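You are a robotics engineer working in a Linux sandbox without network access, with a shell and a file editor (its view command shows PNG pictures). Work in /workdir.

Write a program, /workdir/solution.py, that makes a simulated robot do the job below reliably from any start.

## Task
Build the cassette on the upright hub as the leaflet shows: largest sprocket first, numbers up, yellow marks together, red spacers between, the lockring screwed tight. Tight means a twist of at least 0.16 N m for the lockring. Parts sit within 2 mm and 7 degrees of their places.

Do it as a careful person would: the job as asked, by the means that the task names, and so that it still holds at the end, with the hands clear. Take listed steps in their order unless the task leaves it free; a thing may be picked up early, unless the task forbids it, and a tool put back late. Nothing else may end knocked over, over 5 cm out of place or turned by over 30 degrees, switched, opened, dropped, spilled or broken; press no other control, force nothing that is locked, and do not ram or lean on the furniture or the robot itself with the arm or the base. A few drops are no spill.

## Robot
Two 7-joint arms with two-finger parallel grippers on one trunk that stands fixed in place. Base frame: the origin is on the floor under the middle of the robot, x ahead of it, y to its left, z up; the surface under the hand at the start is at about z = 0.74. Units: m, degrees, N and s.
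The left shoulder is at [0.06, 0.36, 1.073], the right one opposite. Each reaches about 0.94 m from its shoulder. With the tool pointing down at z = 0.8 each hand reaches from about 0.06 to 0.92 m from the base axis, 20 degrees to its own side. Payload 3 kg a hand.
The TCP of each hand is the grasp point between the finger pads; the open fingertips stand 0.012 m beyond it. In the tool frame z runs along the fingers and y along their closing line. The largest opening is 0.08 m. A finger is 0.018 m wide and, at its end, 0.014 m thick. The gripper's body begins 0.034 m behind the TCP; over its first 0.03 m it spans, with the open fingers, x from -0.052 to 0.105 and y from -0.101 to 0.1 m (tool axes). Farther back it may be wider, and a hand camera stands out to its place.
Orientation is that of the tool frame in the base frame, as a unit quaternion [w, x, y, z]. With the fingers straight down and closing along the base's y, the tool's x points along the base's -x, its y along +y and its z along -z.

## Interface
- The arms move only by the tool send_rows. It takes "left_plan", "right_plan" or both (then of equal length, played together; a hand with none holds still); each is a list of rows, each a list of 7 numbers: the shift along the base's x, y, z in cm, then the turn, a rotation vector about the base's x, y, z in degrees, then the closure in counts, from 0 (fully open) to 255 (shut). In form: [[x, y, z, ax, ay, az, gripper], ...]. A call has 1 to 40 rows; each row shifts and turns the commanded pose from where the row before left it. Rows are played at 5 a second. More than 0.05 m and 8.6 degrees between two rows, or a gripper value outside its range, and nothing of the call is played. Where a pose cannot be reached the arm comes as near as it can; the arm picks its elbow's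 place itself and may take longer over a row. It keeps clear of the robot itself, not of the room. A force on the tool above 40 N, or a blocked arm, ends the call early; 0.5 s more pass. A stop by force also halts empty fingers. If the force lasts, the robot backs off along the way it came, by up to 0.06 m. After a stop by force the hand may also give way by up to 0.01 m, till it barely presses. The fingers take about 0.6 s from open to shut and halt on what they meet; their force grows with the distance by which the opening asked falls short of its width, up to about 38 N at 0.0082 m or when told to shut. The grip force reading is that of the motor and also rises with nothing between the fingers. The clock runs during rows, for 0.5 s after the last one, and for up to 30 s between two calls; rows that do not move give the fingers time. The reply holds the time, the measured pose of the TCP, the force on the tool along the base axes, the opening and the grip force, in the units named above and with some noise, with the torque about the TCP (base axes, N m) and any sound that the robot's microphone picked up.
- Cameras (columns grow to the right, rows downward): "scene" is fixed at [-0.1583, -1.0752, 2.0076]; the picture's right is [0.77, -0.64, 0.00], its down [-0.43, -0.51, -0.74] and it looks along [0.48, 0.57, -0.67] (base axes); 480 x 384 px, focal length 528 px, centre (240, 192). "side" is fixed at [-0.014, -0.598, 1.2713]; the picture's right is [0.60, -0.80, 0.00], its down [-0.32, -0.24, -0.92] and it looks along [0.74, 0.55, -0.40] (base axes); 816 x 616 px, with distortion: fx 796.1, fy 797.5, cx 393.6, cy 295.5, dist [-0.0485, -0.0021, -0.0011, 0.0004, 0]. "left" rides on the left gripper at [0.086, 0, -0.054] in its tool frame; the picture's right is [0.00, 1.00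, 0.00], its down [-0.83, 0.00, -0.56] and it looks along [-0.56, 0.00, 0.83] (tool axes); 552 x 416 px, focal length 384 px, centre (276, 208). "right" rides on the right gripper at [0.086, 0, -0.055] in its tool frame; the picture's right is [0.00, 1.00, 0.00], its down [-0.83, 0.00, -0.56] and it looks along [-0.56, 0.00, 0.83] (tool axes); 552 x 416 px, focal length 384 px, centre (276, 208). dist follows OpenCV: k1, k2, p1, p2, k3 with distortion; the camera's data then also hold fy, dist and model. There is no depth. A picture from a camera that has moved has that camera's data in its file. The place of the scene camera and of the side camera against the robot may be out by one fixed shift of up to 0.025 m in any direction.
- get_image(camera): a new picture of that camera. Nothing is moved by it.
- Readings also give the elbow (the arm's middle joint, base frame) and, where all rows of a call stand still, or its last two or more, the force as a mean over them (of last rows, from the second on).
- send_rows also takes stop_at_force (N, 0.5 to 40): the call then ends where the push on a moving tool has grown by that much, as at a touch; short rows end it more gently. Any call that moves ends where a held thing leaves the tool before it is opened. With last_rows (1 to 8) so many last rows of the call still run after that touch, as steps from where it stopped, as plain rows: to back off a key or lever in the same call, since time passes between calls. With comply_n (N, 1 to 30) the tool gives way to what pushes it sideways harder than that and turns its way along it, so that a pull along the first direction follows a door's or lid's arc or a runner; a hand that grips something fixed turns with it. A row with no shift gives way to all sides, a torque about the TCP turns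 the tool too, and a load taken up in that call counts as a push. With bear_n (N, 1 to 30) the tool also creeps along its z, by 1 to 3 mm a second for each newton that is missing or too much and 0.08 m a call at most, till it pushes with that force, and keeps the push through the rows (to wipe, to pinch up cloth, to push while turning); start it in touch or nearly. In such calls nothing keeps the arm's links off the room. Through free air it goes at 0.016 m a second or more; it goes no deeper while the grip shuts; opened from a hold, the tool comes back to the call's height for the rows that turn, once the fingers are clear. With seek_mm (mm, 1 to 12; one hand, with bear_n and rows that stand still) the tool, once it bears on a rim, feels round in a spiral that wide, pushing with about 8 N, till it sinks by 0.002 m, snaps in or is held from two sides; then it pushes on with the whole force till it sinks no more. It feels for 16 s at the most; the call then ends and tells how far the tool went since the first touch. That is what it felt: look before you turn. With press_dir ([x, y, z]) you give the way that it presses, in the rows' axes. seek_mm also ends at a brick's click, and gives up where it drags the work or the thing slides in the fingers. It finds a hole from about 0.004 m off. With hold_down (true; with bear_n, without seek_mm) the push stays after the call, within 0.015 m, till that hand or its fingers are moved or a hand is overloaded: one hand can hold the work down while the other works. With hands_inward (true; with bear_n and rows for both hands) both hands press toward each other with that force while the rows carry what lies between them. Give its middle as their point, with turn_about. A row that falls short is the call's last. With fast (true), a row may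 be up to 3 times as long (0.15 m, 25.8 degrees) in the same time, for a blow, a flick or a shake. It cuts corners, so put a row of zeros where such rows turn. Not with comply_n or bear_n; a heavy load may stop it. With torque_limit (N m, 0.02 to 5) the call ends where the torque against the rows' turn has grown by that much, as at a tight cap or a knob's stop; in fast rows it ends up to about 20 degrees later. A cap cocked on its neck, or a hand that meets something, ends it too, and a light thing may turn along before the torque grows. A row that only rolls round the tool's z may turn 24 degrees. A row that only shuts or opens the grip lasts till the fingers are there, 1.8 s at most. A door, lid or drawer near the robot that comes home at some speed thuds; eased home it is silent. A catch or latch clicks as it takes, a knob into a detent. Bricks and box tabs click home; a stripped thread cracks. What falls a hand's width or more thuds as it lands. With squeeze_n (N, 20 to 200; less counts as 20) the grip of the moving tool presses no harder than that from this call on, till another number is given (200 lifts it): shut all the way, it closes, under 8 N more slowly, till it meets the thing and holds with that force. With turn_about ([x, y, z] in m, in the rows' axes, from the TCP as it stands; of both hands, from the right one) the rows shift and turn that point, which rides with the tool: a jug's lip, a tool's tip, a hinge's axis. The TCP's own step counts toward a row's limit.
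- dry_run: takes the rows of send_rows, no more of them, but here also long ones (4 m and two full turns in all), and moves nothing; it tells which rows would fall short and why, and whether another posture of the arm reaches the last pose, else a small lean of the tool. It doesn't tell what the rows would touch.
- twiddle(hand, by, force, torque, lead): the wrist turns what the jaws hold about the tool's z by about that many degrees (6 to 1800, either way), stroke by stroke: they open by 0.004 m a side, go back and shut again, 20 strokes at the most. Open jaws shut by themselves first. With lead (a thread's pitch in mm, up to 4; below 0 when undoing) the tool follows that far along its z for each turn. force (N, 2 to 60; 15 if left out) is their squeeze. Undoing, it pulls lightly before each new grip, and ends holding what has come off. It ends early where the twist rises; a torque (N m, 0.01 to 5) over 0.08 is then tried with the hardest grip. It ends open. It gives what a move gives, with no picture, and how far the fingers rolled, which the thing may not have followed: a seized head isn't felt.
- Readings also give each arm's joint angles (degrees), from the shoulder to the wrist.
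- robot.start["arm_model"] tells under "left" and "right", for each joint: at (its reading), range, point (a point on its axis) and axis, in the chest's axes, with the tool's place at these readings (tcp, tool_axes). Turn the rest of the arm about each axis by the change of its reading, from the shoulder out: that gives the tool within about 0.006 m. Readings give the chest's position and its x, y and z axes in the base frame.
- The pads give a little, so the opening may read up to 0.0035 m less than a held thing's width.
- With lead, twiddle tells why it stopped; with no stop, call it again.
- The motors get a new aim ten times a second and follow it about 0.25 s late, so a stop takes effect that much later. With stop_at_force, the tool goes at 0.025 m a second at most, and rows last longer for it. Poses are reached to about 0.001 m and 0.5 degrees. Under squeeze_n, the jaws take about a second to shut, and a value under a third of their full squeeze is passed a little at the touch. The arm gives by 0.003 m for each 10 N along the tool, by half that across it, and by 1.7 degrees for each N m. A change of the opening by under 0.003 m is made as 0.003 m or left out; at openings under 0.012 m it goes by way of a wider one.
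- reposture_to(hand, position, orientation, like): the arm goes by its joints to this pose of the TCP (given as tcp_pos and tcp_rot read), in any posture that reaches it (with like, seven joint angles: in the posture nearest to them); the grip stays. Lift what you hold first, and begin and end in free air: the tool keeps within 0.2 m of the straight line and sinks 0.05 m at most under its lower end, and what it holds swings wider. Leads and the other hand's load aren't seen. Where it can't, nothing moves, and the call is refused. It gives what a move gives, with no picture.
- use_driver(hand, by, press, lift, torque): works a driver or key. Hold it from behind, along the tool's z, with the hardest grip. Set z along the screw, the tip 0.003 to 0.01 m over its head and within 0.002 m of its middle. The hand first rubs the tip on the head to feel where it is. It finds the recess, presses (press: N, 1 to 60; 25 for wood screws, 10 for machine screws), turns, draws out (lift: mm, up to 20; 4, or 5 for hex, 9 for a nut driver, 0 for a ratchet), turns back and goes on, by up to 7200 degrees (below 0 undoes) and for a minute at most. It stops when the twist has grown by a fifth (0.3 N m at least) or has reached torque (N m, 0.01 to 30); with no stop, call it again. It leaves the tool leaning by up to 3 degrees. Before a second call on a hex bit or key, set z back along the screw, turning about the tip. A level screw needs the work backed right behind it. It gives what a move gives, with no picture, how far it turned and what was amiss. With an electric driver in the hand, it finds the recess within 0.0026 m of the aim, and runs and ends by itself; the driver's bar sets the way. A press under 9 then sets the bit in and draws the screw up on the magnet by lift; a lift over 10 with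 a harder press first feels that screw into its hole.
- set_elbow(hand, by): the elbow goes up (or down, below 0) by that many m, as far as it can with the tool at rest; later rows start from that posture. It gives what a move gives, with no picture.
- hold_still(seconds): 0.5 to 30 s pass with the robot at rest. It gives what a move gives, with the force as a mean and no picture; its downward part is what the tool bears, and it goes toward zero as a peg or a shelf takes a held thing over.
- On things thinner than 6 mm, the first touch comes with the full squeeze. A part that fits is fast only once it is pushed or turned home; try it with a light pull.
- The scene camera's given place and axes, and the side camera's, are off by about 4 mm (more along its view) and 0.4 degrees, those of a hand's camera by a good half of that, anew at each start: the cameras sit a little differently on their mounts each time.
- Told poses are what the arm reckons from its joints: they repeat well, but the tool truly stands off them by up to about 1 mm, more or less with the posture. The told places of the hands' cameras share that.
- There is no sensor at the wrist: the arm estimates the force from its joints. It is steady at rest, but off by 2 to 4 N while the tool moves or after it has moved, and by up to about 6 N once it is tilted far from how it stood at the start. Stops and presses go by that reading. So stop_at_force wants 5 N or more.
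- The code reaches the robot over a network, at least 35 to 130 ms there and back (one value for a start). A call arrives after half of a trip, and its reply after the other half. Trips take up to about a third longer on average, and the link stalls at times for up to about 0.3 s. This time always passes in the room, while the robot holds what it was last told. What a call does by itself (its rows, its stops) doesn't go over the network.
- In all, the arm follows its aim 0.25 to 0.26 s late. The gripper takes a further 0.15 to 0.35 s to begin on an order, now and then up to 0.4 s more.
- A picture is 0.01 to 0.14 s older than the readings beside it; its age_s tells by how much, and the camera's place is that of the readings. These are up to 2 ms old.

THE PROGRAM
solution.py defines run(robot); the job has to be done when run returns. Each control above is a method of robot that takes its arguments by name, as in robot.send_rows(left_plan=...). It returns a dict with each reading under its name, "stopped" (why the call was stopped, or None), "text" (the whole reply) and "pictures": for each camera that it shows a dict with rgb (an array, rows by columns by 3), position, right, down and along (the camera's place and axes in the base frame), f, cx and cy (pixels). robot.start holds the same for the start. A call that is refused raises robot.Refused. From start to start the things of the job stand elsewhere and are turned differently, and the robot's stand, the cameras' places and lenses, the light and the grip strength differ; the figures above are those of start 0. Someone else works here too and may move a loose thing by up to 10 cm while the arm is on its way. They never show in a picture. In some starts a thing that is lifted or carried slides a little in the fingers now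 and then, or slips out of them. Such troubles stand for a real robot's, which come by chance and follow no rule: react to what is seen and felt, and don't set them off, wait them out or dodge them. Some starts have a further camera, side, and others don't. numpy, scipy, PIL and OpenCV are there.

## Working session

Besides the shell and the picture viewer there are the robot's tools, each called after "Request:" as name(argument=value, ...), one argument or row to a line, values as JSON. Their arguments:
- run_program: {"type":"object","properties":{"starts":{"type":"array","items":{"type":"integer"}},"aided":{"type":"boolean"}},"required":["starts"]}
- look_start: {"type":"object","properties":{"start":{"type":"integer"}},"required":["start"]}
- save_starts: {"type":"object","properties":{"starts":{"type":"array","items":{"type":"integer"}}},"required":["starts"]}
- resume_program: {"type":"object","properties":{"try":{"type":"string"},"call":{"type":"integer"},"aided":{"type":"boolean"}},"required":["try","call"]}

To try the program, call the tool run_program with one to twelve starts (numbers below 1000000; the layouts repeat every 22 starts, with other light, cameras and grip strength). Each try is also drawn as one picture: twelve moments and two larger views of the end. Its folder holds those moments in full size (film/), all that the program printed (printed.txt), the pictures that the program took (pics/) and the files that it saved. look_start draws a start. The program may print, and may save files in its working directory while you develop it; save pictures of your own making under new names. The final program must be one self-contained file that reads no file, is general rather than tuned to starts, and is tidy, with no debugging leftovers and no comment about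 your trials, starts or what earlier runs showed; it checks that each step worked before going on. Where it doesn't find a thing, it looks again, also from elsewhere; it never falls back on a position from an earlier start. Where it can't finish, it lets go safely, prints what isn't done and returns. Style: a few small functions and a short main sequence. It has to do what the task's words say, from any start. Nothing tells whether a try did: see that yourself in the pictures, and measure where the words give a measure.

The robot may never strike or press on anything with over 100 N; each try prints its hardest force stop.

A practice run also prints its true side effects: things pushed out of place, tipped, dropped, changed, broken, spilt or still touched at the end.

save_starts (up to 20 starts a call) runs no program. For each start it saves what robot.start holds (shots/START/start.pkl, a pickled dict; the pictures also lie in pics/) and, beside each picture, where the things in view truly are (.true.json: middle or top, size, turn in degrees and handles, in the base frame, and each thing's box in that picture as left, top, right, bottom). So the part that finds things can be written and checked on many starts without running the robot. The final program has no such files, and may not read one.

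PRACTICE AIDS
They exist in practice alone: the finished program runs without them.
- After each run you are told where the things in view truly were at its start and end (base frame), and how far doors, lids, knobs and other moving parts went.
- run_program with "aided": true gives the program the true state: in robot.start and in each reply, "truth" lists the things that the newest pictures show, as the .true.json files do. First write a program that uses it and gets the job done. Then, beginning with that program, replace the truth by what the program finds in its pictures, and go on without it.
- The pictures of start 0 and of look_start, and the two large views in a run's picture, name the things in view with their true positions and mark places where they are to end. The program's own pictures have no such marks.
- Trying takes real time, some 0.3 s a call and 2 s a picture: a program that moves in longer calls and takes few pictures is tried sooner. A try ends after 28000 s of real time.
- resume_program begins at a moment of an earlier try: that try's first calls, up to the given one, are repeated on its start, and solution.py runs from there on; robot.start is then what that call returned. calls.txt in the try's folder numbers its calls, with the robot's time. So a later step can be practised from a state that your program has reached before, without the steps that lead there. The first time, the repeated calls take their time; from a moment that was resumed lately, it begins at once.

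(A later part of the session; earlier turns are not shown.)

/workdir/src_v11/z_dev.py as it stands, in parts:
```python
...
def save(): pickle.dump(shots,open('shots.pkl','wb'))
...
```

View /workdir/v/end061.png

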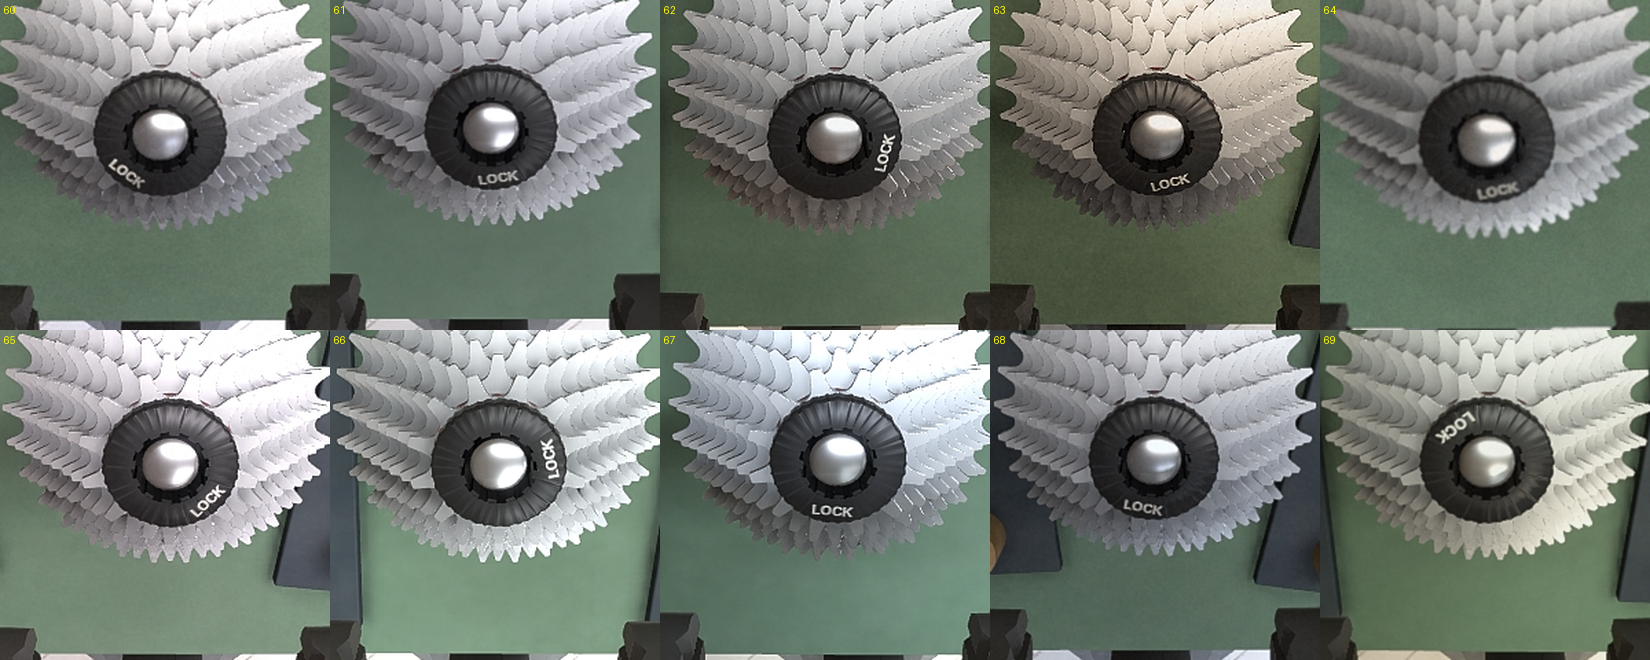

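Request:
run_program(
  starts=[70,71,72,73,74,75,76,77,78,79,80,81],
  aided=false,
)

```text
start 70: the program ran to its end; ended at 1642 s after 1008 calls; force stops 0; side effects: none; picture: runs/062_start70/film.png
truly, at the start (base frame, m): cassette sprocket middle [0.827, 0.265, 0.775], turned -70.0 degrees; cassette sprocket middle [0.822, 0.105, 0.775], turned -70.0 degrees; cassette sprocket middle [0.703, 0.297, 0.775], turned -91.0 degrees; cassette sprocket middle [0.7, 0.191, 0.775], turned -107.0 degrees; cassette sprocket middle [0.697, 0.079, 0.775], turned -123.0 degrees; spacer ring middle [0.605, 0.295, 0.775], turned -92.0 degrees; spacer ring middle [0.603, 0.22, 0.775], turned -92.0 degrees; spacer ring middle [0.601, 0.145, 0.775], turned -92.0 degrees; spacer ring middle [0.598, 0.07, 0.775], turned -92.0 degrees; cassette sprocket middle [0.82, -0.233, 0.775], turned -91.0 degrees; cassette sprocket middle [0.84, -0.391, 0.775], turned -89.0 degrees; cassette sprocket middle [0.692, -0.259, 0.775], turned -115.0 degrees; cassette sprocket middle [0.715, -0.397, 0.775], turned -114.0 degrees; spacer ring middle [0.595, -0.228, 0.775], turned -83.0 degrees; spacer ring middle [0.604, -0.302, 0.775], turned -83.0 degrees; spacer ring middle [0.614, -0.377, 0.775], turned -83.0 degrees
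truly, at the end (base frame, m): cassette sprocket middle [0.769, -0.065, 0.865], turned -90.0 degrees; cassette sprocket middle [0.768, -0.065, 0.878], turned -91.0 degrees; cassette sprocket middle [0.768, -0.065, 0.899], turned -91.0 degrees; cassette sprocket middle [0.768, -0.065, 0.886], turned -91.0 degrees; cassette sprocket middle [0.768, -0.065, 0.894], turned -91.0 degrees; spacer ring middle [0.768, -0.065, 0.867], turned -90.0 degrees; spacer ring middle [0.768, -0.065, 0.871], turned -91.0 degrees; spacer ring middle [0.768, -0.065, 0.88], turned -90.0 degrees; spacer ring middle [0.768, -0.065, 0.876], turned -87.0 degrees; cassette sprocket middle [0.768, -0.065, 0.874], turned -90.0 degrees; cassette sprocket middle [0.768, -0.065, 0.869], turned -90.0 degrees; cassette sprocket middle [0.768, -0.065, 0.882], turned -89.0 degrees; cassette sprocket middle [0.768, -0.065, 0.89], turned -90.0 degrees; spacer ring middle [0.768, -0.065, 0.884], turned -85.0 degrees; spacer ring middle [0.768, -0.065, 0.892], turned -82.0 degrees; spacer ring middle [0.768, -0.065, 0.888], turned -74.0 degrees

start 71: the program ran to its end; ended at 1527 s after 837 calls; force stops 0; side effects: none; picture: runs/062_start71/film.png
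truly, at the start (base frame, m): cassette sprocket middle [0.851, 0.396, 0.775], turned -75.0 degrees; cassette sprocket middle [0.832, 0.238, 0.775], turned -75.0 degrees; cassette sprocket middle [0.73, 0.439, 0.775], turned -96.0 degrees; cassette sprocket middle [0.717, 0.334, 0.775], turned -112.0 degrees; cassette sprocket middle [0.704, 0.223, 0.775], turned -128.0 degrees; spacer ring middle [0.632, 0.445, 0.775], turned -97.0 degrees; spacer ring middle [0.623, 0.371, 0.775], turned -97.0 degrees; spacer ring middle [0.614, 0.296, 0.775], turned -97.0 degrees; spacer ring middle [0.605, 0.222, 0.775], turned -97.0 degrees; cassette sprocket middle [0.844, -0.182, 0.775], turned -93.0 degrees; cassette sprocket middle [0.858, -0.341, 0.775], turned -92.0 degrees; cassette sprocket middle [0.715, -0.203, 0.775], turned -117.0 degrees; cassette sprocket middle [0.733, -0.342, 0.775], turned -117.0 degrees; spacer ring middle [0.619, -0.168, 0.775], turned -85.0 degrees; spacer ring middle [0.626, -0.243, 0.775], turned -85.0 degrees; spacer ring middle [0.632, -0.318, 0.775], turned -85.0 degrees
truly, at the end (base frame, m): cassette sprocket middle [0.768, 0.035, 0.865], turned -90.0 degrees; cassette sprocket middle [0.768, 0.035, 0.878], turned -89.0 degrees; cassette sprocket middle [0.768, 0.035, 0.899], turned -91.0 degrees; cassette sprocket middle [0.768, 0.035, 0.886], turned -90.0 degrees; cassette sprocket middle [0.768, 0.035, 0.894], turned -91.0 degrees; spacer ring middle [0.768, 0.035, 0.897], turned -87.0 degrees; spacer ring middle [0.768, 0.035, 0.892], turned -94.0 degrees; spacer ring middle [0.768, 0.035, 0.884], turned -77.0 degrees; spacer ring middle [0.768, 0.035, 0.888], turned -89.0 degrees; cassette sprocket middle [0.768, 0.035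, 0.874], turned -89.0 degrees; cassette sprocket middle [0.768, 0.035, 0.869], turned -89.0 degrees; cassette sprocket middle [0.768, 0.035, 0.882], turned -89.0 degrees; cassette sprocket middle [0.768, 0.035, 0.89], turned -92.0 degrees; spacer ring middle [0.768, 0.035, 0.867], turned -89.0 degrees; spacer ring middle [0.768, 0.035, 0.871], turned -90.0 degrees; spacer ring middle [0.768, 0.035, 0.876], turned -90.0 degrees

start 72: the program ran to its end; ended at 1502 s after 815 calls; force stops 0; side effects: none; picture: runs/062_start72/film.png
truly, at the start (base frame, m): cassette sprocket middle [0.813, 0.377, 0.775], turned -67.0 degrees; cassette sprocket middle [0.818, 0.217, 0.775], turned -67.0 degrees; cassette sprocket middle [0.687, 0.402, 0.775], turned -87.0 degrees; cassette sprocket middle [0.691, 0.296, 0.775], turned -103.0 degrees; cassette sprocket middle [0.694, 0.184, 0.775], turned -119.0 degrees; spacer ring middle [0.59, 0.393, 0.775], turned -88.0 degrees; spacer ring middle [0.592, 0.318, 0.775], turned -88.0 degrees; spacer ring middle [0.594, 0.243, 0.775], turned -88.0 degrees; spacer ring middle [0.596, 0.168, 0.775], turned -88.0 degrees; cassette sprocket middle [0.872, -0.217, 0.775], turned -100.0 degrees; cassette sprocket middle [0.868, -0.377, 0.775], turned -98.0 degrees; cassette sprocket middle [0.741, -0.223, 0.775], turned -123.0 degrees; cassette sprocket middle [0.743, -0.364, 0.775], turned -123.0 degrees; spacer ring middle [0.65, -0.179, 0.775], turned -92.0 degrees; spacer ring middle [0.648, -0.253, 0.775], turned -92.0 degrees; spacer ring middle [0.646, -0.328, 0.775], turned -92.0 degrees
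truly, at the end (base frame, m): cassette sprocket middle [0.769, -0.015, 0.865], turned -90.0 degrees; cassette sprocket middle [0.769, -0.015, 0.878], turned -90.0 degrees; cassette sprocket middle [0.768, -0.015, 0.899], turned -91.0 degrees; cassette sprocket middle [0.768, -0.015, 0.886], turned -91.0 degrees; cassette sprocket middle [0.768, -0.015, 0.894], turned -89.0 degrees; spacer ring middle [0.768, -0.015, 0.871], turned -85.0 degrees; spacer ring middle [0.768, -0.015, 0.88], turned -79.0 degrees; spacer ring middle [0.768, -0.015, 0.867], turned -84.0 degrees; spacer ring middle [0.768, -0.015, 0.876], turned -82.0 degrees; cassette sprocket middle [0.768, -0.015, 0.874], turned -89.0 degrees; cassette sprocket middle [0.768, -0.015, 0.869], turned -90.0 degrees; cassette sprocket middle [0.768, -0.015, 0.882], turned -90.0 degrees; cassette sprocket middle [0.768, -0.015, 0.89], turned -91.0 degrees; spacer ring middle [0.768, -0.015, 0.884], turned -91.0 degrees; spacer ring middle [0.768, -0.015, 0.892], turned -91.0 degrees; spacer ring middle [0.768, -0.015, 0.888], turned -91.0 degrees

start 73: the program ran to its end; ended at 1505 s after 810 calls; force stops 0; side effects: none; picture: runs/062_start73/film.png
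truly, at the start (base frame, m): cassette sprocket middle [0.833, 0.399, 0.775], turned -62.0 degrees; cassette sprocket middle [0.852, 0.24, 0.775], turned -61.0 degrees; cassette sprocket middle [0.705, 0.412, 0.775], turned -82.0 degrees; cassette sprocket middle [0.718, 0.307, 0.775], turned -98.0 degrees; cassette sprocket middle [0.732, 0.195, 0.775], turned -114.0 degrees; spacer ring middle [0.609, 0.394, 0.775], turned -83.0 degrees; spacer ring middle [0.618, 0.32, 0.775], turned -83.0 degrees; spacer ring middle [0.627, 0.246, 0.775], turned -83.0 degrees; spacer ring middle [0.636, 0.171, 0.775], turned -83.0 degrees; cassette sprocket middle [0.852, -0.2, 0.775], turned -101.0 degrees; cassette sprocket middle [0.844, -0.359, 0.775], turned -99.0 degrees; cassette sprocket middle [0.721, -0.203, 0.775], turned -125.0 degrees; cassette sprocket middle [0.72, -0.343, 0.775], turned -124.0 degrees; spacer ring middle [0.631, -0.156, 0.775], turned -93.0 degrees; spacer ring middle [0.627, -0.231, 0.775], turned -93.0 degrees; spacer ring middle [0.623, -0.306, 0.775], turned -93.0 degrees
truly, at the end (base frame, m): cassette sprocket middle [0.768, -0.015, 0.865], turned -90.0 degrees; cassette sprocket middle [0.768, -0.015, 0.878], turned -90.0 degrees; cassette sprocket middle [0.768, -0.015, 0.899], turned -90.0 degrees; cassette sprocket middle [0.768, -0.015, 0.886], turned -90.0 degrees; cassette sprocket middle [0.768, -0.015, 0.894], turned -90.0 degrees; spacer ring middle [0.768, -0.015, 0.876], turned -89.0 degrees; spacer ring middle [0.768, -0.015, 0.867], turned -92.0 degrees; spacer ring middle [0.768, -0.015, 0.88], turned -92.0 degrees; spacer ring middle [0.768, -0.015, 0.871], turned -89.0 degrees; cassette sprocket middle [0.768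, -0.015, 0.874], turned -90.0 degrees; cassette sprocket middle [0.768, -0.015, 0.869], turned -90.0 degrees; cassette sprocket middle [0.768, -0.015, 0.882], turned -89.0 degrees; cassette sprocket middle [0.768, -0.015, 0.89], turned -90.0 degrees; spacer ring middle [0.768, -0.015, 0.892], turned -91.0 degrees; spacer ring middle [0.768, -0.015, 0.888], turned -91.0 degrees; spacer ring middle [0.768, -0.015, 0.897], turned -90.0 degrees

start 74: the program ran to its end; ended at 1626 s after 1046 calls; force stops 0; side effects: none; picture: runs/062_start74/film.png
truly, at the start (base frame, m): cassette sprocket middle [0.842, 0.307, 0.775], turned -72.0 degrees; cassette sprocket middle [0.832, 0.147, 0.775], turned -72.0 degrees; cassette sprocket middle [0.719, 0.343, 0.775], turned -92.0 degrees; cassette sprocket middle [0.712, 0.237, 0.775], turned -109.0 degrees; cassette sprocket middle [0.705, 0.125, 0.775], turned -125.0 degrees; spacer ring middle [0.62, 0.343, 0.775], turned -94.0 degrees; spacer ring middle [0.616, 0.268, 0.775], turned -94.0 degrees; spacer ring middle [0.611, 0.193, 0.775], turned -94.0 degrees; spacer ring middle [0.607, 0.119, 0.775], turned -94.0 degrees; cassette sprocket middle [0.863, -0.249, 0.775], turned -109.0 degrees; cassette sprocket middle [0.832, -0.406, 0.775], turned -108.0 degrees; cassette sprocket middle [0.732, -0.234, 0.775], turned -133.0 degrees; cassette sprocket middle [0.711, -0.372, 0.775], turned -133.0 degrees; spacer ring middle [0.65, -0.175, 0.775], turned -101.0 degrees; spacer ring middle [0.636, -0.248, 0.775], turned -101.0 degrees; spacer ring middle [0.621, -0.322, 0.775], turned -101.0 degrees
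truly, at the end (base frame, m): cassette sprocket middle [0.768, -0.065, 0.865], turned -90.0 degrees; cassette sprocket middle [0.769, -0.065, 0.878], turned -91.0 degrees; cassette sprocket middle [0.768, -0.065, 0.899], turned -90.0 degrees; cassette sprocket middle [0.768, -0.065, 0.886], turned -90.0 degrees; cassette sprocket middle [0.768, -0.065, 0.894], turned -90.0 degrees; spacer ring middle [0.768, -0.065, 0.867], turned -92.0 degrees; spacer ring middle [0.768, -0.065, 0.871], turned -90.0 degrees; spacer ring middle [0.768, -0.065, 0.88], turned -90.0 degrees; spacer ring middle [0.768, -0.065, 0.876], turned -92.0 degrees; cassette sprocket middle [0.769, -0.065, 0.874], turned -90.0 degrees; cassette sprocket middle [0.768, -0.065, 0.869], turned -90.0 degrees; cassette sprocket middle [0.768, -0.065, 0.882], turned -90.0 degrees; cassette sprocket middle [0.768, -0.065, 0.89], turned -90.0 degrees; spacer ring middle [0.768, -0.065, 0.884], turned -90.0 degrees; spacer ring middle [0.768, -0.065, 0.892], turned -79.0 degrees; spacer ring middle [0.768, -0.065, 0.897], turned -83.0 degrees

start 75: the program ran to its end; ended at 1461 s after 811 calls; force stops 0; side effects: none; picture: runs/062_start75/film.png
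truly, at the start (base frame, m): cassette sprocket middle [0.833, 0.422, 0.775], turned -69.0 degrees; cassette sprocket middle [0.832, 0.262, 0.775], turned -69.0 degrees; cassette sprocket middle [0.708, 0.45, 0.775], turned -89.0 degrees; cassette sprocket middle [0.707, 0.344, 0.775], turned -105.0 degrees; cassette sprocket middle [0.707, 0.232, 0.775], turned -121.0 degrees; spacer ring middle [0.61, 0.445, 0.775], turned -90.0 degrees; spacer ring middle [0.609, 0.37, 0.775], turned -90.0 degrees; spacer ring middle [0.609, 0.295, 0.775], turned -90.0 degrees; spacer ring middle [0.609, 0.22, 0.775], turned -90.0 degrees; cassette sprocket middle [0.872, -0.198, 0.775], turned -97.0 degrees; cassette sprocket middle [0.875, -0.358, 0.775], turned -95.0 degrees; cassette sprocket middle [0.741, -0.211, 0.775], turned -121.0 degrees; cassette sprocket middle [0.749, -0.351, 0.775], turned -120.0 degrees; spacer ring middle [0.648, -0.17, 0.775], turned -89.0 degrees; spacer ring middle [0.649, -0.245, 0.775], turned -89.0 degrees; spacer ring middle [0.651, -0.32, 0.775], turned -89.0 degrees
truly, at the end (base frame, m): cassette sprocket middle [0.768, 0.035, 0.865], turned -90.0 degrees; cassette sprocket middle [0.768, 0.035, 0.878], turned -90.0 degrees; cassette sprocket middle [0.768, 0.035, 0.899], turned -90.0 degrees; cassette sprocket middle [0.768, 0.035, 0.886], turned -90.0 degrees; cassette sprocket middle [0.768, 0.035, 0.894], turned -90.0 degrees; spacer ring middle [0.768, 0.035, 0.892], turned -95.0 degrees; spacer ring middle [0.768, 0.035, 0.897], turned -90.0 degrees; spacer ring middle [0.768, 0.035, 0.888], turned -89.0 degrees; spacer ring middle [0.768, 0.035, 0.884], turned -89.0 degrees; cassette sprocket middle [0.769, 0.035, 0.874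], turned -90.0 degrees; cassette sprocket middle [0.768, 0.035, 0.869], turned -89.0 degrees; cassette sprocket middle [0.768, 0.035, 0.882], turned -89.0 degrees; cassette sprocket middle [0.768, 0.035, 0.89], turned -90.0 degrees; spacer ring middle [0.768, 0.035, 0.871], turned -91.0 degrees; spacer ring middle [0.768, 0.035, 0.876], turned -91.0 degrees; spacer ring middle [0.768, 0.035, 0.88], turned -90.0 degrees

start 76: the program ran to its end; ended at 1542 s after 941 calls; force stops 0; side effects: none; picture: runs/062_start76/film.png
truly, at the start (base frame, m): cassette sprocket middle [0.859, 0.485, 0.775], turned -71.0 degrees; cassette sprocket middle [0.853, 0.325, 0.775], turned -71.0 degrees; cassette sprocket middle [0.735, 0.517, 0.775], turned -91.0 degrees; cassette sprocket middle [0.731, 0.411, 0.775], turned -107.0 degrees; cassette sprocket middle [0.726, 0.3, 0.775], turned -123.0 degrees; spacer ring middle [0.637, 0.516, 0.775], turned -92.0 degrees; spacer ring middle [0.634, 0.441, 0.775], turned -92.0 degrees; spacer ring middle [0.631, 0.366, 0.775], turned -92.0 degrees; spacer ring middle [0.628, 0.291, 0.775], turned -92.0 degrees; cassette sprocket middle [0.837, -0.139, 0.775], turned -101.0 degrees; cassette sprocket middle [0.828, -0.299, 0.775], turned -100.0 degrees; cassette sprocket middle [0.705, -0.142, 0.775], turned -125.0 degrees; cassette sprocket middle [0.704, -0.282, 0.775], turned -125.0 degrees; spacer ring middle [0.616, -0.094, 0.775], turned -93.0 degrees; spacer ring middle [0.612, -0.169, 0.775], turned -93.0 degrees; spacer ring middle [0.608, -0.244, 0.775], turned -93.0 degrees
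truly, at the end (base frame, m): cassette sprocket middle [0.768, 0.085, 0.865], turned -89.0 degrees; cassette sprocket middle [0.768, 0.085, 0.878], turned -90.0 degrees; cassette sprocket middle [0.768, 0.085, 0.899], turned -91.0 degrees; cassette sprocket middle [0.769, 0.085, 0.886], turned -90.0 degrees; cassette sprocket middle [0.768, 0.085, 0.894], turned -90.0 degrees; spacer ring middle [0.768, 0.085, 0.884], turned -89.0 degrees; spacer ring middle [0.768, 0.085, 0.897], turned -63.0 degrees; spacer ring middle [0.768, 0.085, 0.892], turned -114.0 degrees; spacer ring middle [0.768, 0.085, 0.888], turned -89.0 degrees; cassette sprocket middle [0.768, 0.085, 0.874], turned -90.0 degrees; cassette sprocket middle [0.768, 0.085, 0.869], turned -90.0 degrees; cassette sprocket middle [0.768, 0.085, 0.882], turned -89.0 degrees; cassette sprocket middle [0.768, 0.085, 0.89], turned -90.0 degrees; spacer ring middle [0.768, 0.085, 0.88], turned -90.0 degrees; spacer ring middle [0.768, 0.085, 0.871], turned -91.0 degrees; spacer ring middle [0.768, 0.085, 0.867], turned -68.0 degrees

start 77: the program ran to its end; ended at 1508 s after 817 calls; force stops 0; side effects: none; picture: runs/062_start77/film.png
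truly, at the start (base frame, m): cassette sprocket middle [0.846, 0.373, 0.775], turned -67.0 degrees; cassette sprocket middle [0.85, 0.213, 0.775], turned -67.0 degrees; cassette sprocket middle [0.721, 0.398, 0.775], turned -88.0 degrees; cassette sprocket middle [0.723, 0.292, 0.775], turned -104.0 degrees; cassette sprocket middle [0.726, 0.18, 0.775], turned -120.0 degrees; spacer ring middle [0.623, 0.39, 0.775], turned -89.0 degrees; spacer ring middle [0.625, 0.315, 0.775], turned -89.0 degrees; spacer ring middle [0.626, 0.24, 0.775], turned -89.0 degrees; spacer ring middle [0.628, 0.165, 0.775], turned -89.0 degrees; cassette sprocket middle [0.867, -0.188, 0.775], turned -99.0 degrees; cassette sprocket middle [0.865, -0.348, 0.775], turned -97.0 degrees; cassette sprocket middle [0.736, -0.196, 0.775], turned -123.0 degrees; cassette sprocket middle [0.74, -0.336, 0.775], turned -122.0 degrees; spacer ring middle [0.644, -0.153, 0.775], turned -91.0 degrees; spacer ring middle [0.643, -0.228, 0.775], turned -91.0 degrees; spacer ring middle [0.642, -0.303, 0.775], turned -91.0 degrees
truly, at the end (base frame, m): cassette sprocket middle [0.768, -0.015, 0.865], turned -91.0 degrees; cassette sprocket middle [0.768, -0.015, 0.878], turned -90.0 degrees; cassette sprocket middle [0.768, -0.015, 0.899], turned -90.0 degrees; cassette sprocket middle [0.768, -0.015, 0.886], turned -90.0 degrees; cassette sprocket middle [0.768, -0.015, 0.894], turned -90.0 degrees; spacer ring middle [0.768, -0.015, 0.867], turned -92.0 degrees; spacer ring middle [0.768, -0.015, 0.871], turned -92.0 degrees; spacer ring middle [0.768, -0.015, 0.88], turned -91.0 degrees; spacer ring middle [0.768, -0.015, 0.876], turned -91.0 degrees; cassette sprocket middle [0.768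, -0.015, 0.874], turned -90.0 degrees; cassette sprocket middle [0.768, -0.015, 0.869], turned -90.0 degrees; cassette sprocket middle [0.768, -0.015, 0.882], turned -91.0 degrees; cassette sprocket middle [0.768, -0.015, 0.89], turned -90.0 degrees; spacer ring middle [0.768, -0.015, 0.892], turned -90.0 degrees; spacer ring middle [0.768, -0.015, 0.884], turned -90.0 degrees; spacer ring middle [0.768, -0.015, 0.888], turned -92.0 degrees

start 78: the program ran to its end; ended at 1602 s after 883 calls; force stops 0; side effects: none; picture: runs/062_start78/film.png
truly, at the start (base frame, m): cassette sprocket middle [0.828, 0.416, 0.775], turned -70.0 degrees; cassette sprocket middle [0.825, 0.256, 0.775], turned -69.0 degrees; cassette sprocket middle [0.703, 0.446, 0.775], turned -90.0 degrees; cassette sprocket middle [0.702, 0.34, 0.775], turned -106.0 degrees; cassette sprocket middle [0.7, 0.228, 0.775], turned -122.0 degrees; spacer ring middle [0.605, 0.442, 0.775], turned -91.0 degrees; spacer ring middle [0.604, 0.367, 0.775], turned -91.0 degrees; spacer ring middle [0.603, 0.292, 0.775], turned -91.0 degrees; spacer ring middle [0.602, 0.217, 0.775], turned -91.0 degrees; cassette sprocket middle [0.868, -0.203, 0.775], turned -100.0 degrees; cassette sprocket middle [0.864, -0.363, 0.775], turned -98.0 degrees; cassette sprocket middle [0.737, -0.209, 0.775], turned -123.0 degrees; cassette sprocket middle [0.739, -0.35, 0.775], turned -123.0 degrees; spacer ring middle [0.646, -0.164, 0.775], turned -92.0 degrees; spacer ring middle [0.644, -0.239, 0.775], turned -92.0 degrees; spacer ring middle [0.642, -0.314, 0.775], turned -92.0 degrees
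truly, at the end (base frame, m): cassette sprocket middle [0.768, 0.035, 0.865], turned -89.0 degrees; cassette sprocket middle [0.768, 0.035, 0.878], turned -90.0 degrees; cassette sprocket middle [0.768, 0.035, 0.899], turned -90.0 degrees; cassette sprocket middle [0.768, 0.035, 0.886], turned -90.0 degrees; cassette sprocket middle [0.768, 0.035, 0.894], turned -91.0 degrees; spacer ring middle [0.768, 0.035, 0.892], turned -91.0 degrees; spacer ring middle [0.768, 0.035, 0.884], turned -73.0 degrees; spacer ring middle [0.768, 0.035, 0.888], turned -75.0 degrees; spacer ring middle [0.768, 0.035, 0.897], turned -77.0 degrees; cassette sprocket middle [0.768, 0.035, 0.874], turned -90.0 degrees; cassette sprocket middle [0.768, 0.035, 0.869], turned -90.0 degrees; cassette sprocket middle [0.768, 0.035, 0.882], turned -90.0 degrees; cassette sprocket middle [0.768, 0.035, 0.89], turned -91.0 degrees; spacer ring middle [0.768, 0.035, 0.871], turned -88.0 degrees; spacer ring middle [0.768, 0.035, 0.876], turned -97.0 degrees; spacer ring middle [0.768, 0.035, 0.867], turned -89.0 degrees

start 79: the program ran to its end; ended at 1482 s after 805 calls; force stops 0; side effects: none; picture: runs/062_start79/film.png
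truly, at the start (base frame, m): cassette sprocket middle [0.857, 0.369, 0.775], turned -69.0 degrees; cassette sprocket middle [0.857, 0.209, 0.775], turned -68.0 degrees; cassette sprocket middle [0.732, 0.397, 0.775], turned -89.0 degrees; cassette sprocket middle [0.732, 0.291, 0.775], turned -105.0 degrees; cassette sprocket middle [0.732, 0.179, 0.775], turned -121.0 degrees; spacer ring middle [0.634, 0.392, 0.775], turned -90.0 degrees; spacer ring middle [0.634, 0.317, 0.775], turned -90.0 degrees; spacer ring middle [0.634, 0.242, 0.775], turned -90.0 degrees; spacer ring middle [0.634, 0.167, 0.775], turned -90.0 degrees; cassette sprocket middle [0.829, -0.192, 0.775], turned -97.0 degrees; cassette sprocket middle [0.833, -0.352, 0.775], turned -95.0 degrees; cassette sprocket middle [0.699, -0.205, 0.775], turned -121.0 degrees; cassette sprocket middle [0.707, -0.345, 0.775], turned -120.0 degrees; spacer ring middle [0.606, -0.164, 0.775], turned -89.0 degrees; spacer ring middle [0.607, -0.239, 0.775], turned -89.0 degrees; spacer ring middle [0.609, -0.314, 0.775], turned -89.0 degrees
truly, at the end (base frame, m): cassette sprocket middle [0.768, -0.015, 0.865], turned -90.0 degrees; cassette sprocket middle [0.768, -0.015, 0.878], turned -91.0 degrees; cassette sprocket middle [0.768, -0.015, 0.899], turned -90.0 degrees; cassette sprocket middle [0.768, -0.015, 0.886], turned -90.0 degrees; cassette sprocket middle [0.768, -0.015, 0.894], turned -90.0 degrees; spacer ring middle [0.768, -0.015, 0.876], turned -90.0 degrees; spacer ring middle [0.768, -0.015, 0.871], turned -91.0 degrees; spacer ring middle [0.768, -0.015, 0.88], turned -91.0 degrees; spacer ring middle [0.768, -0.015, 0.867], turned -89.0 degrees; cassette sprocket middle [0.768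, -0.015, 0.874], turned -90.0 degrees; cassette sprocket middle [0.768, -0.015, 0.869], turned -90.0 degrees; cassette sprocket middle [0.768, -0.015, 0.882], turned -89.0 degrees; cassette sprocket middle [0.768, -0.015, 0.89], turned -90.0 degrees; spacer ring middle [0.768, -0.015, 0.888], turned -91.0 degrees; spacer ring middle [0.768, -0.015, 0.884], turned -91.0 degrees; spacer ring middle [0.768, -0.015, 0.892], turned -91.0 degrees

start 80: the program ran to its end; ended at 1708 s after 911 calls; force stops 0; side effects: none; picture: runs/062_start80/film.png
truly, at the start (base frame, m): cassette sprocket middle [0.83, 0.384, 0.775], turned -64.0 degrees; cassette sprocket middle [0.844, 0.225, 0.775], turned -63.0 degrees; cassette sprocket middle [0.703, 0.401, 0.775], turned -84.0 degrees; cassette sprocket middle [0.712, 0.296, 0.775], turned -100.0 degrees; cassette sprocket middle [0.722, 0.184, 0.775], turned -116.0 degrees; spacer ring middle [0.605, 0.387, 0.775], turned -85.0 degrees; spacer ring middle [0.612, 0.312, 0.775], turned -85.0 degrees; spacer ring middle [0.619, 0.238, 0.775], turned -85.0 degrees; spacer ring middle [0.625, 0.163, 0.775], turned -85.0 degrees; cassette sprocket middle [0.859, -0.196, 0.775], turned -101.0 degrees; cassette sprocket middle [0.851, -0.356, 0.775], turned -99.0 degrees; cassette sprocket middle [0.728, -0.199, 0.775], turned -125.0 degrees; cassette sprocket middle [0.727, -0.339, 0.775], turned -124.0 degrees; spacer ring middle [0.638, -0.152, 0.775], turned -93.0 degrees; spacer ring middle [0.634, -0.227, 0.775], turned -93.0 degrees; spacer ring middle [0.631, -0.302, 0.775], turned -93.0 degrees
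truly, at the end (base frame, m): cassette sprocket middle [0.768, -0.015, 0.865], turned -90.0 degrees; cassette sprocket middle [0.768, -0.015, 0.878], turned -90.0 degrees; cassette sprocket middle [0.768, -0.015, 0.899], turned -90.0 degrees; cassette sprocket middle [0.768, -0.015, 0.886], turned -90.0 degrees; cassette sprocket middle [0.768, -0.015, 0.894], turned -90.0 degrees; spacer ring middle [0.768, -0.015, 0.876], turned -115.0 degrees; spacer ring middle [0.768, -0.015, 0.867], turned -92.0 degrees; spacer ring middle [0.768, -0.015, 0.88], turned -92.0 degrees; spacer ring middle [0.768, -0.015, 0.871], turned -79.0 degrees; cassette sprocket middle [0.768, -0.015, 0.874], turned -90.0 degrees; cassette sprocket middle [0.768, -0.015, 0.869], turned -90.0 degrees; cassette sprocket middle [0.768, -0.015, 0.882], turned -89.0 degrees; cassette sprocket middle [0.768, -0.015, 0.89], turned -90.0 degrees; spacer ring middle [0.768, -0.015, 0.884], turned -69.0 degrees; spacer ring middle [0.769, -0.015, 0.888], turned -68.0 degrees; spacer ring middle [0.768, -0.015, 0.892], turned -90.0 degrees
A part has slipped from the left hand
Trying again: the left hand did not finish its move

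start 81: the program ran to its end; ended at 1542 s after 867 calls; force stops 0; side effects: none; picture: runs/062_start81/film.png
truly, at the start (base frame, m): cassette sprocket middle [0.819, 0.371, 0.775], turned -67.0 degrees; cassette sprocket middle [0.825, 0.211, 0.775], turned -66.0 degrees; cassette sprocket middle [0.693, 0.394, 0.775], turned -87.0 degrees; cassette sprocket middle [0.697, 0.288, 0.775], turned -103.0 degrees; cassette sprocket middle [0.701, 0.176, 0.775], turned -119.0 degrees; spacer ring middle [0.596, 0.385, 0.775], turned -88.0 degrees; spacer ring middle [0.598, 0.31, 0.775], turned -88.0 degrees; spacer ring middle [0.601, 0.235, 0.775], turned -88.0 degrees; spacer ring middle [0.604, 0.16, 0.775], turned -88.0 degrees; cassette sprocket middle [0.869, -0.189, 0.775], turned -99.0 degrees; cassette sprocket middle [0.868, -0.349, 0.775], turned -97.0 degrees; cassette sprocket middle [0.738, -0.198, 0.775], turned -122.0 degrees; cassette sprocket middle [0.743, -0.338, 0.775], turned -122.0 degrees; spacer ring middle [0.647, -0.155, 0.775], turned -91.0 degrees; spacer ring middle [0.646, -0.23, 0.775], turned -91.0 degrees; spacer ring middle [0.645, -0.305, 0.775], turned -91.0 degrees
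truly, at the end (base frame, m): cassette sprocket middle [0.768, 0.035, 0.865], turned -91.0 degrees; cassette sprocket middle [0.768, 0.035, 0.878], turned -90.0 degrees; cassette sprocket middle [0.768, 0.035, 0.899], turned -90.0 degrees; cassette sprocket middle [0.768, 0.035, 0.886], turned -90.0 degrees; cassette sprocket middle [0.768, 0.035, 0.894], turned -90.0 degrees; spacer ring middle [0.768, 0.035, 0.897], turned -91.0 degrees; spacer ring middle [0.768, 0.035, 0.888], turned -83.0 degrees; spacer ring middle [0.768, 0.035, 0.884], turned -72.0 degrees; spacer ring middle [0.768, 0.035, 0.892], turned -72.0 degrees; cassette sprocket middle [0.768, 0.035, 0.874], turned -90.0 degrees; cassette sprocket middle [0.768, 0.035, 0.869], turned -90.0 degrees; cassette sprocket middle [0.768, 0.035, 0.882], turned -91.0 degrees; cassette sprocket middle [0.768, 0.035, 0.89], turned -90.0 degrees; spacer ring middle [0.768, 0.035, 0.867], turned -91.0 degrees; spacer ring middle [0.768, 0.035, 0.88], turned -90.0 degrees; spacer ring middle [0.768, 0.035, 0.876], turned -90.0 degrees
```

```bash
cd /workdir && python - <<'EOF'
import glob
from PIL import Image, ImageDraw
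W=Image.new('RGB',(6*270,2*270))
for i,k in enumerate(range(70,82)):
    f=sorted(glob.glob(f'runs/062_start{k}/pics/*.png'),key=lambda p:int(p.split('/')[-1].split('_')[0]))[-1]
    im=Image.open(f).convert('RGB').crop((276-120,208-100,276+120,208+140)).resize((270,270),Image.LANCZOS)
    ImageDraw.Draw(im).text((4,4),str(k),fill='yellow')
    W.paste(im,(i%6*270,i//6*270))
W.save('v/end062.png')
EOF
grep -c . runs/06[12]_start*/printed.txt | grep -v ':0'; grep -l Stopped runs/06[12]_start*/printed.txt; md5sum solution.py runs/062_start81/solution.py runs/061_start60/solution.py; grep -nE 'open\(|pickle|truth|log\(|import (os|sys|json)' solution.py; grep -n 'print(' solution.py
```

```text
runs/061_start62/printed.txt:2
runs/061_start64/printed.txt:2
runs/061_start65/printed.txt:6
runs/062_start80/printed.txt:2
ae90d7558d78a8144bec74831a976b49  solution.py
ae90d7558d78a8144bec74831a976b49  runs/062_start81/solution.py
ae90d7558d78a8144bec74831a976b49  runs/061_start60/solution.py
442:            print(f'A part has slipped from the {self.side} hand')
1493:            print(f'Trying again: {setback}')
1508:        print(f'Stopped: {setback}. Not done: {", ".join(missing)}.')
```

View /workdir/v/end062.png

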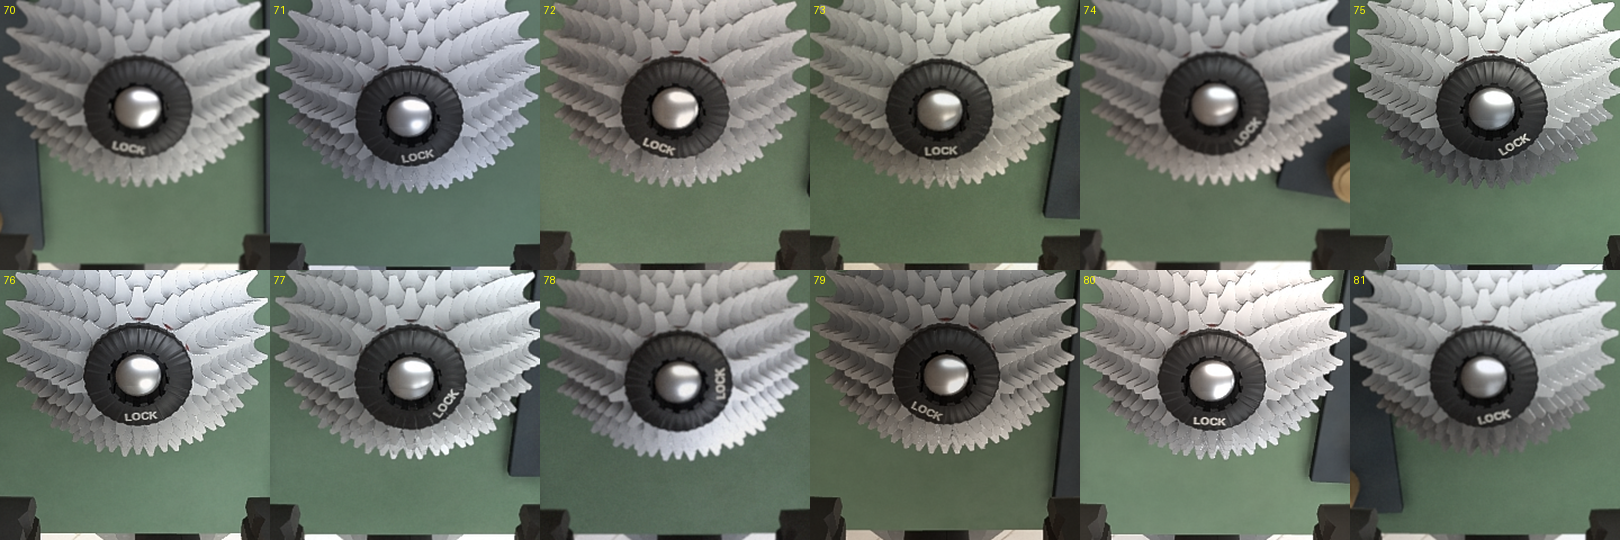

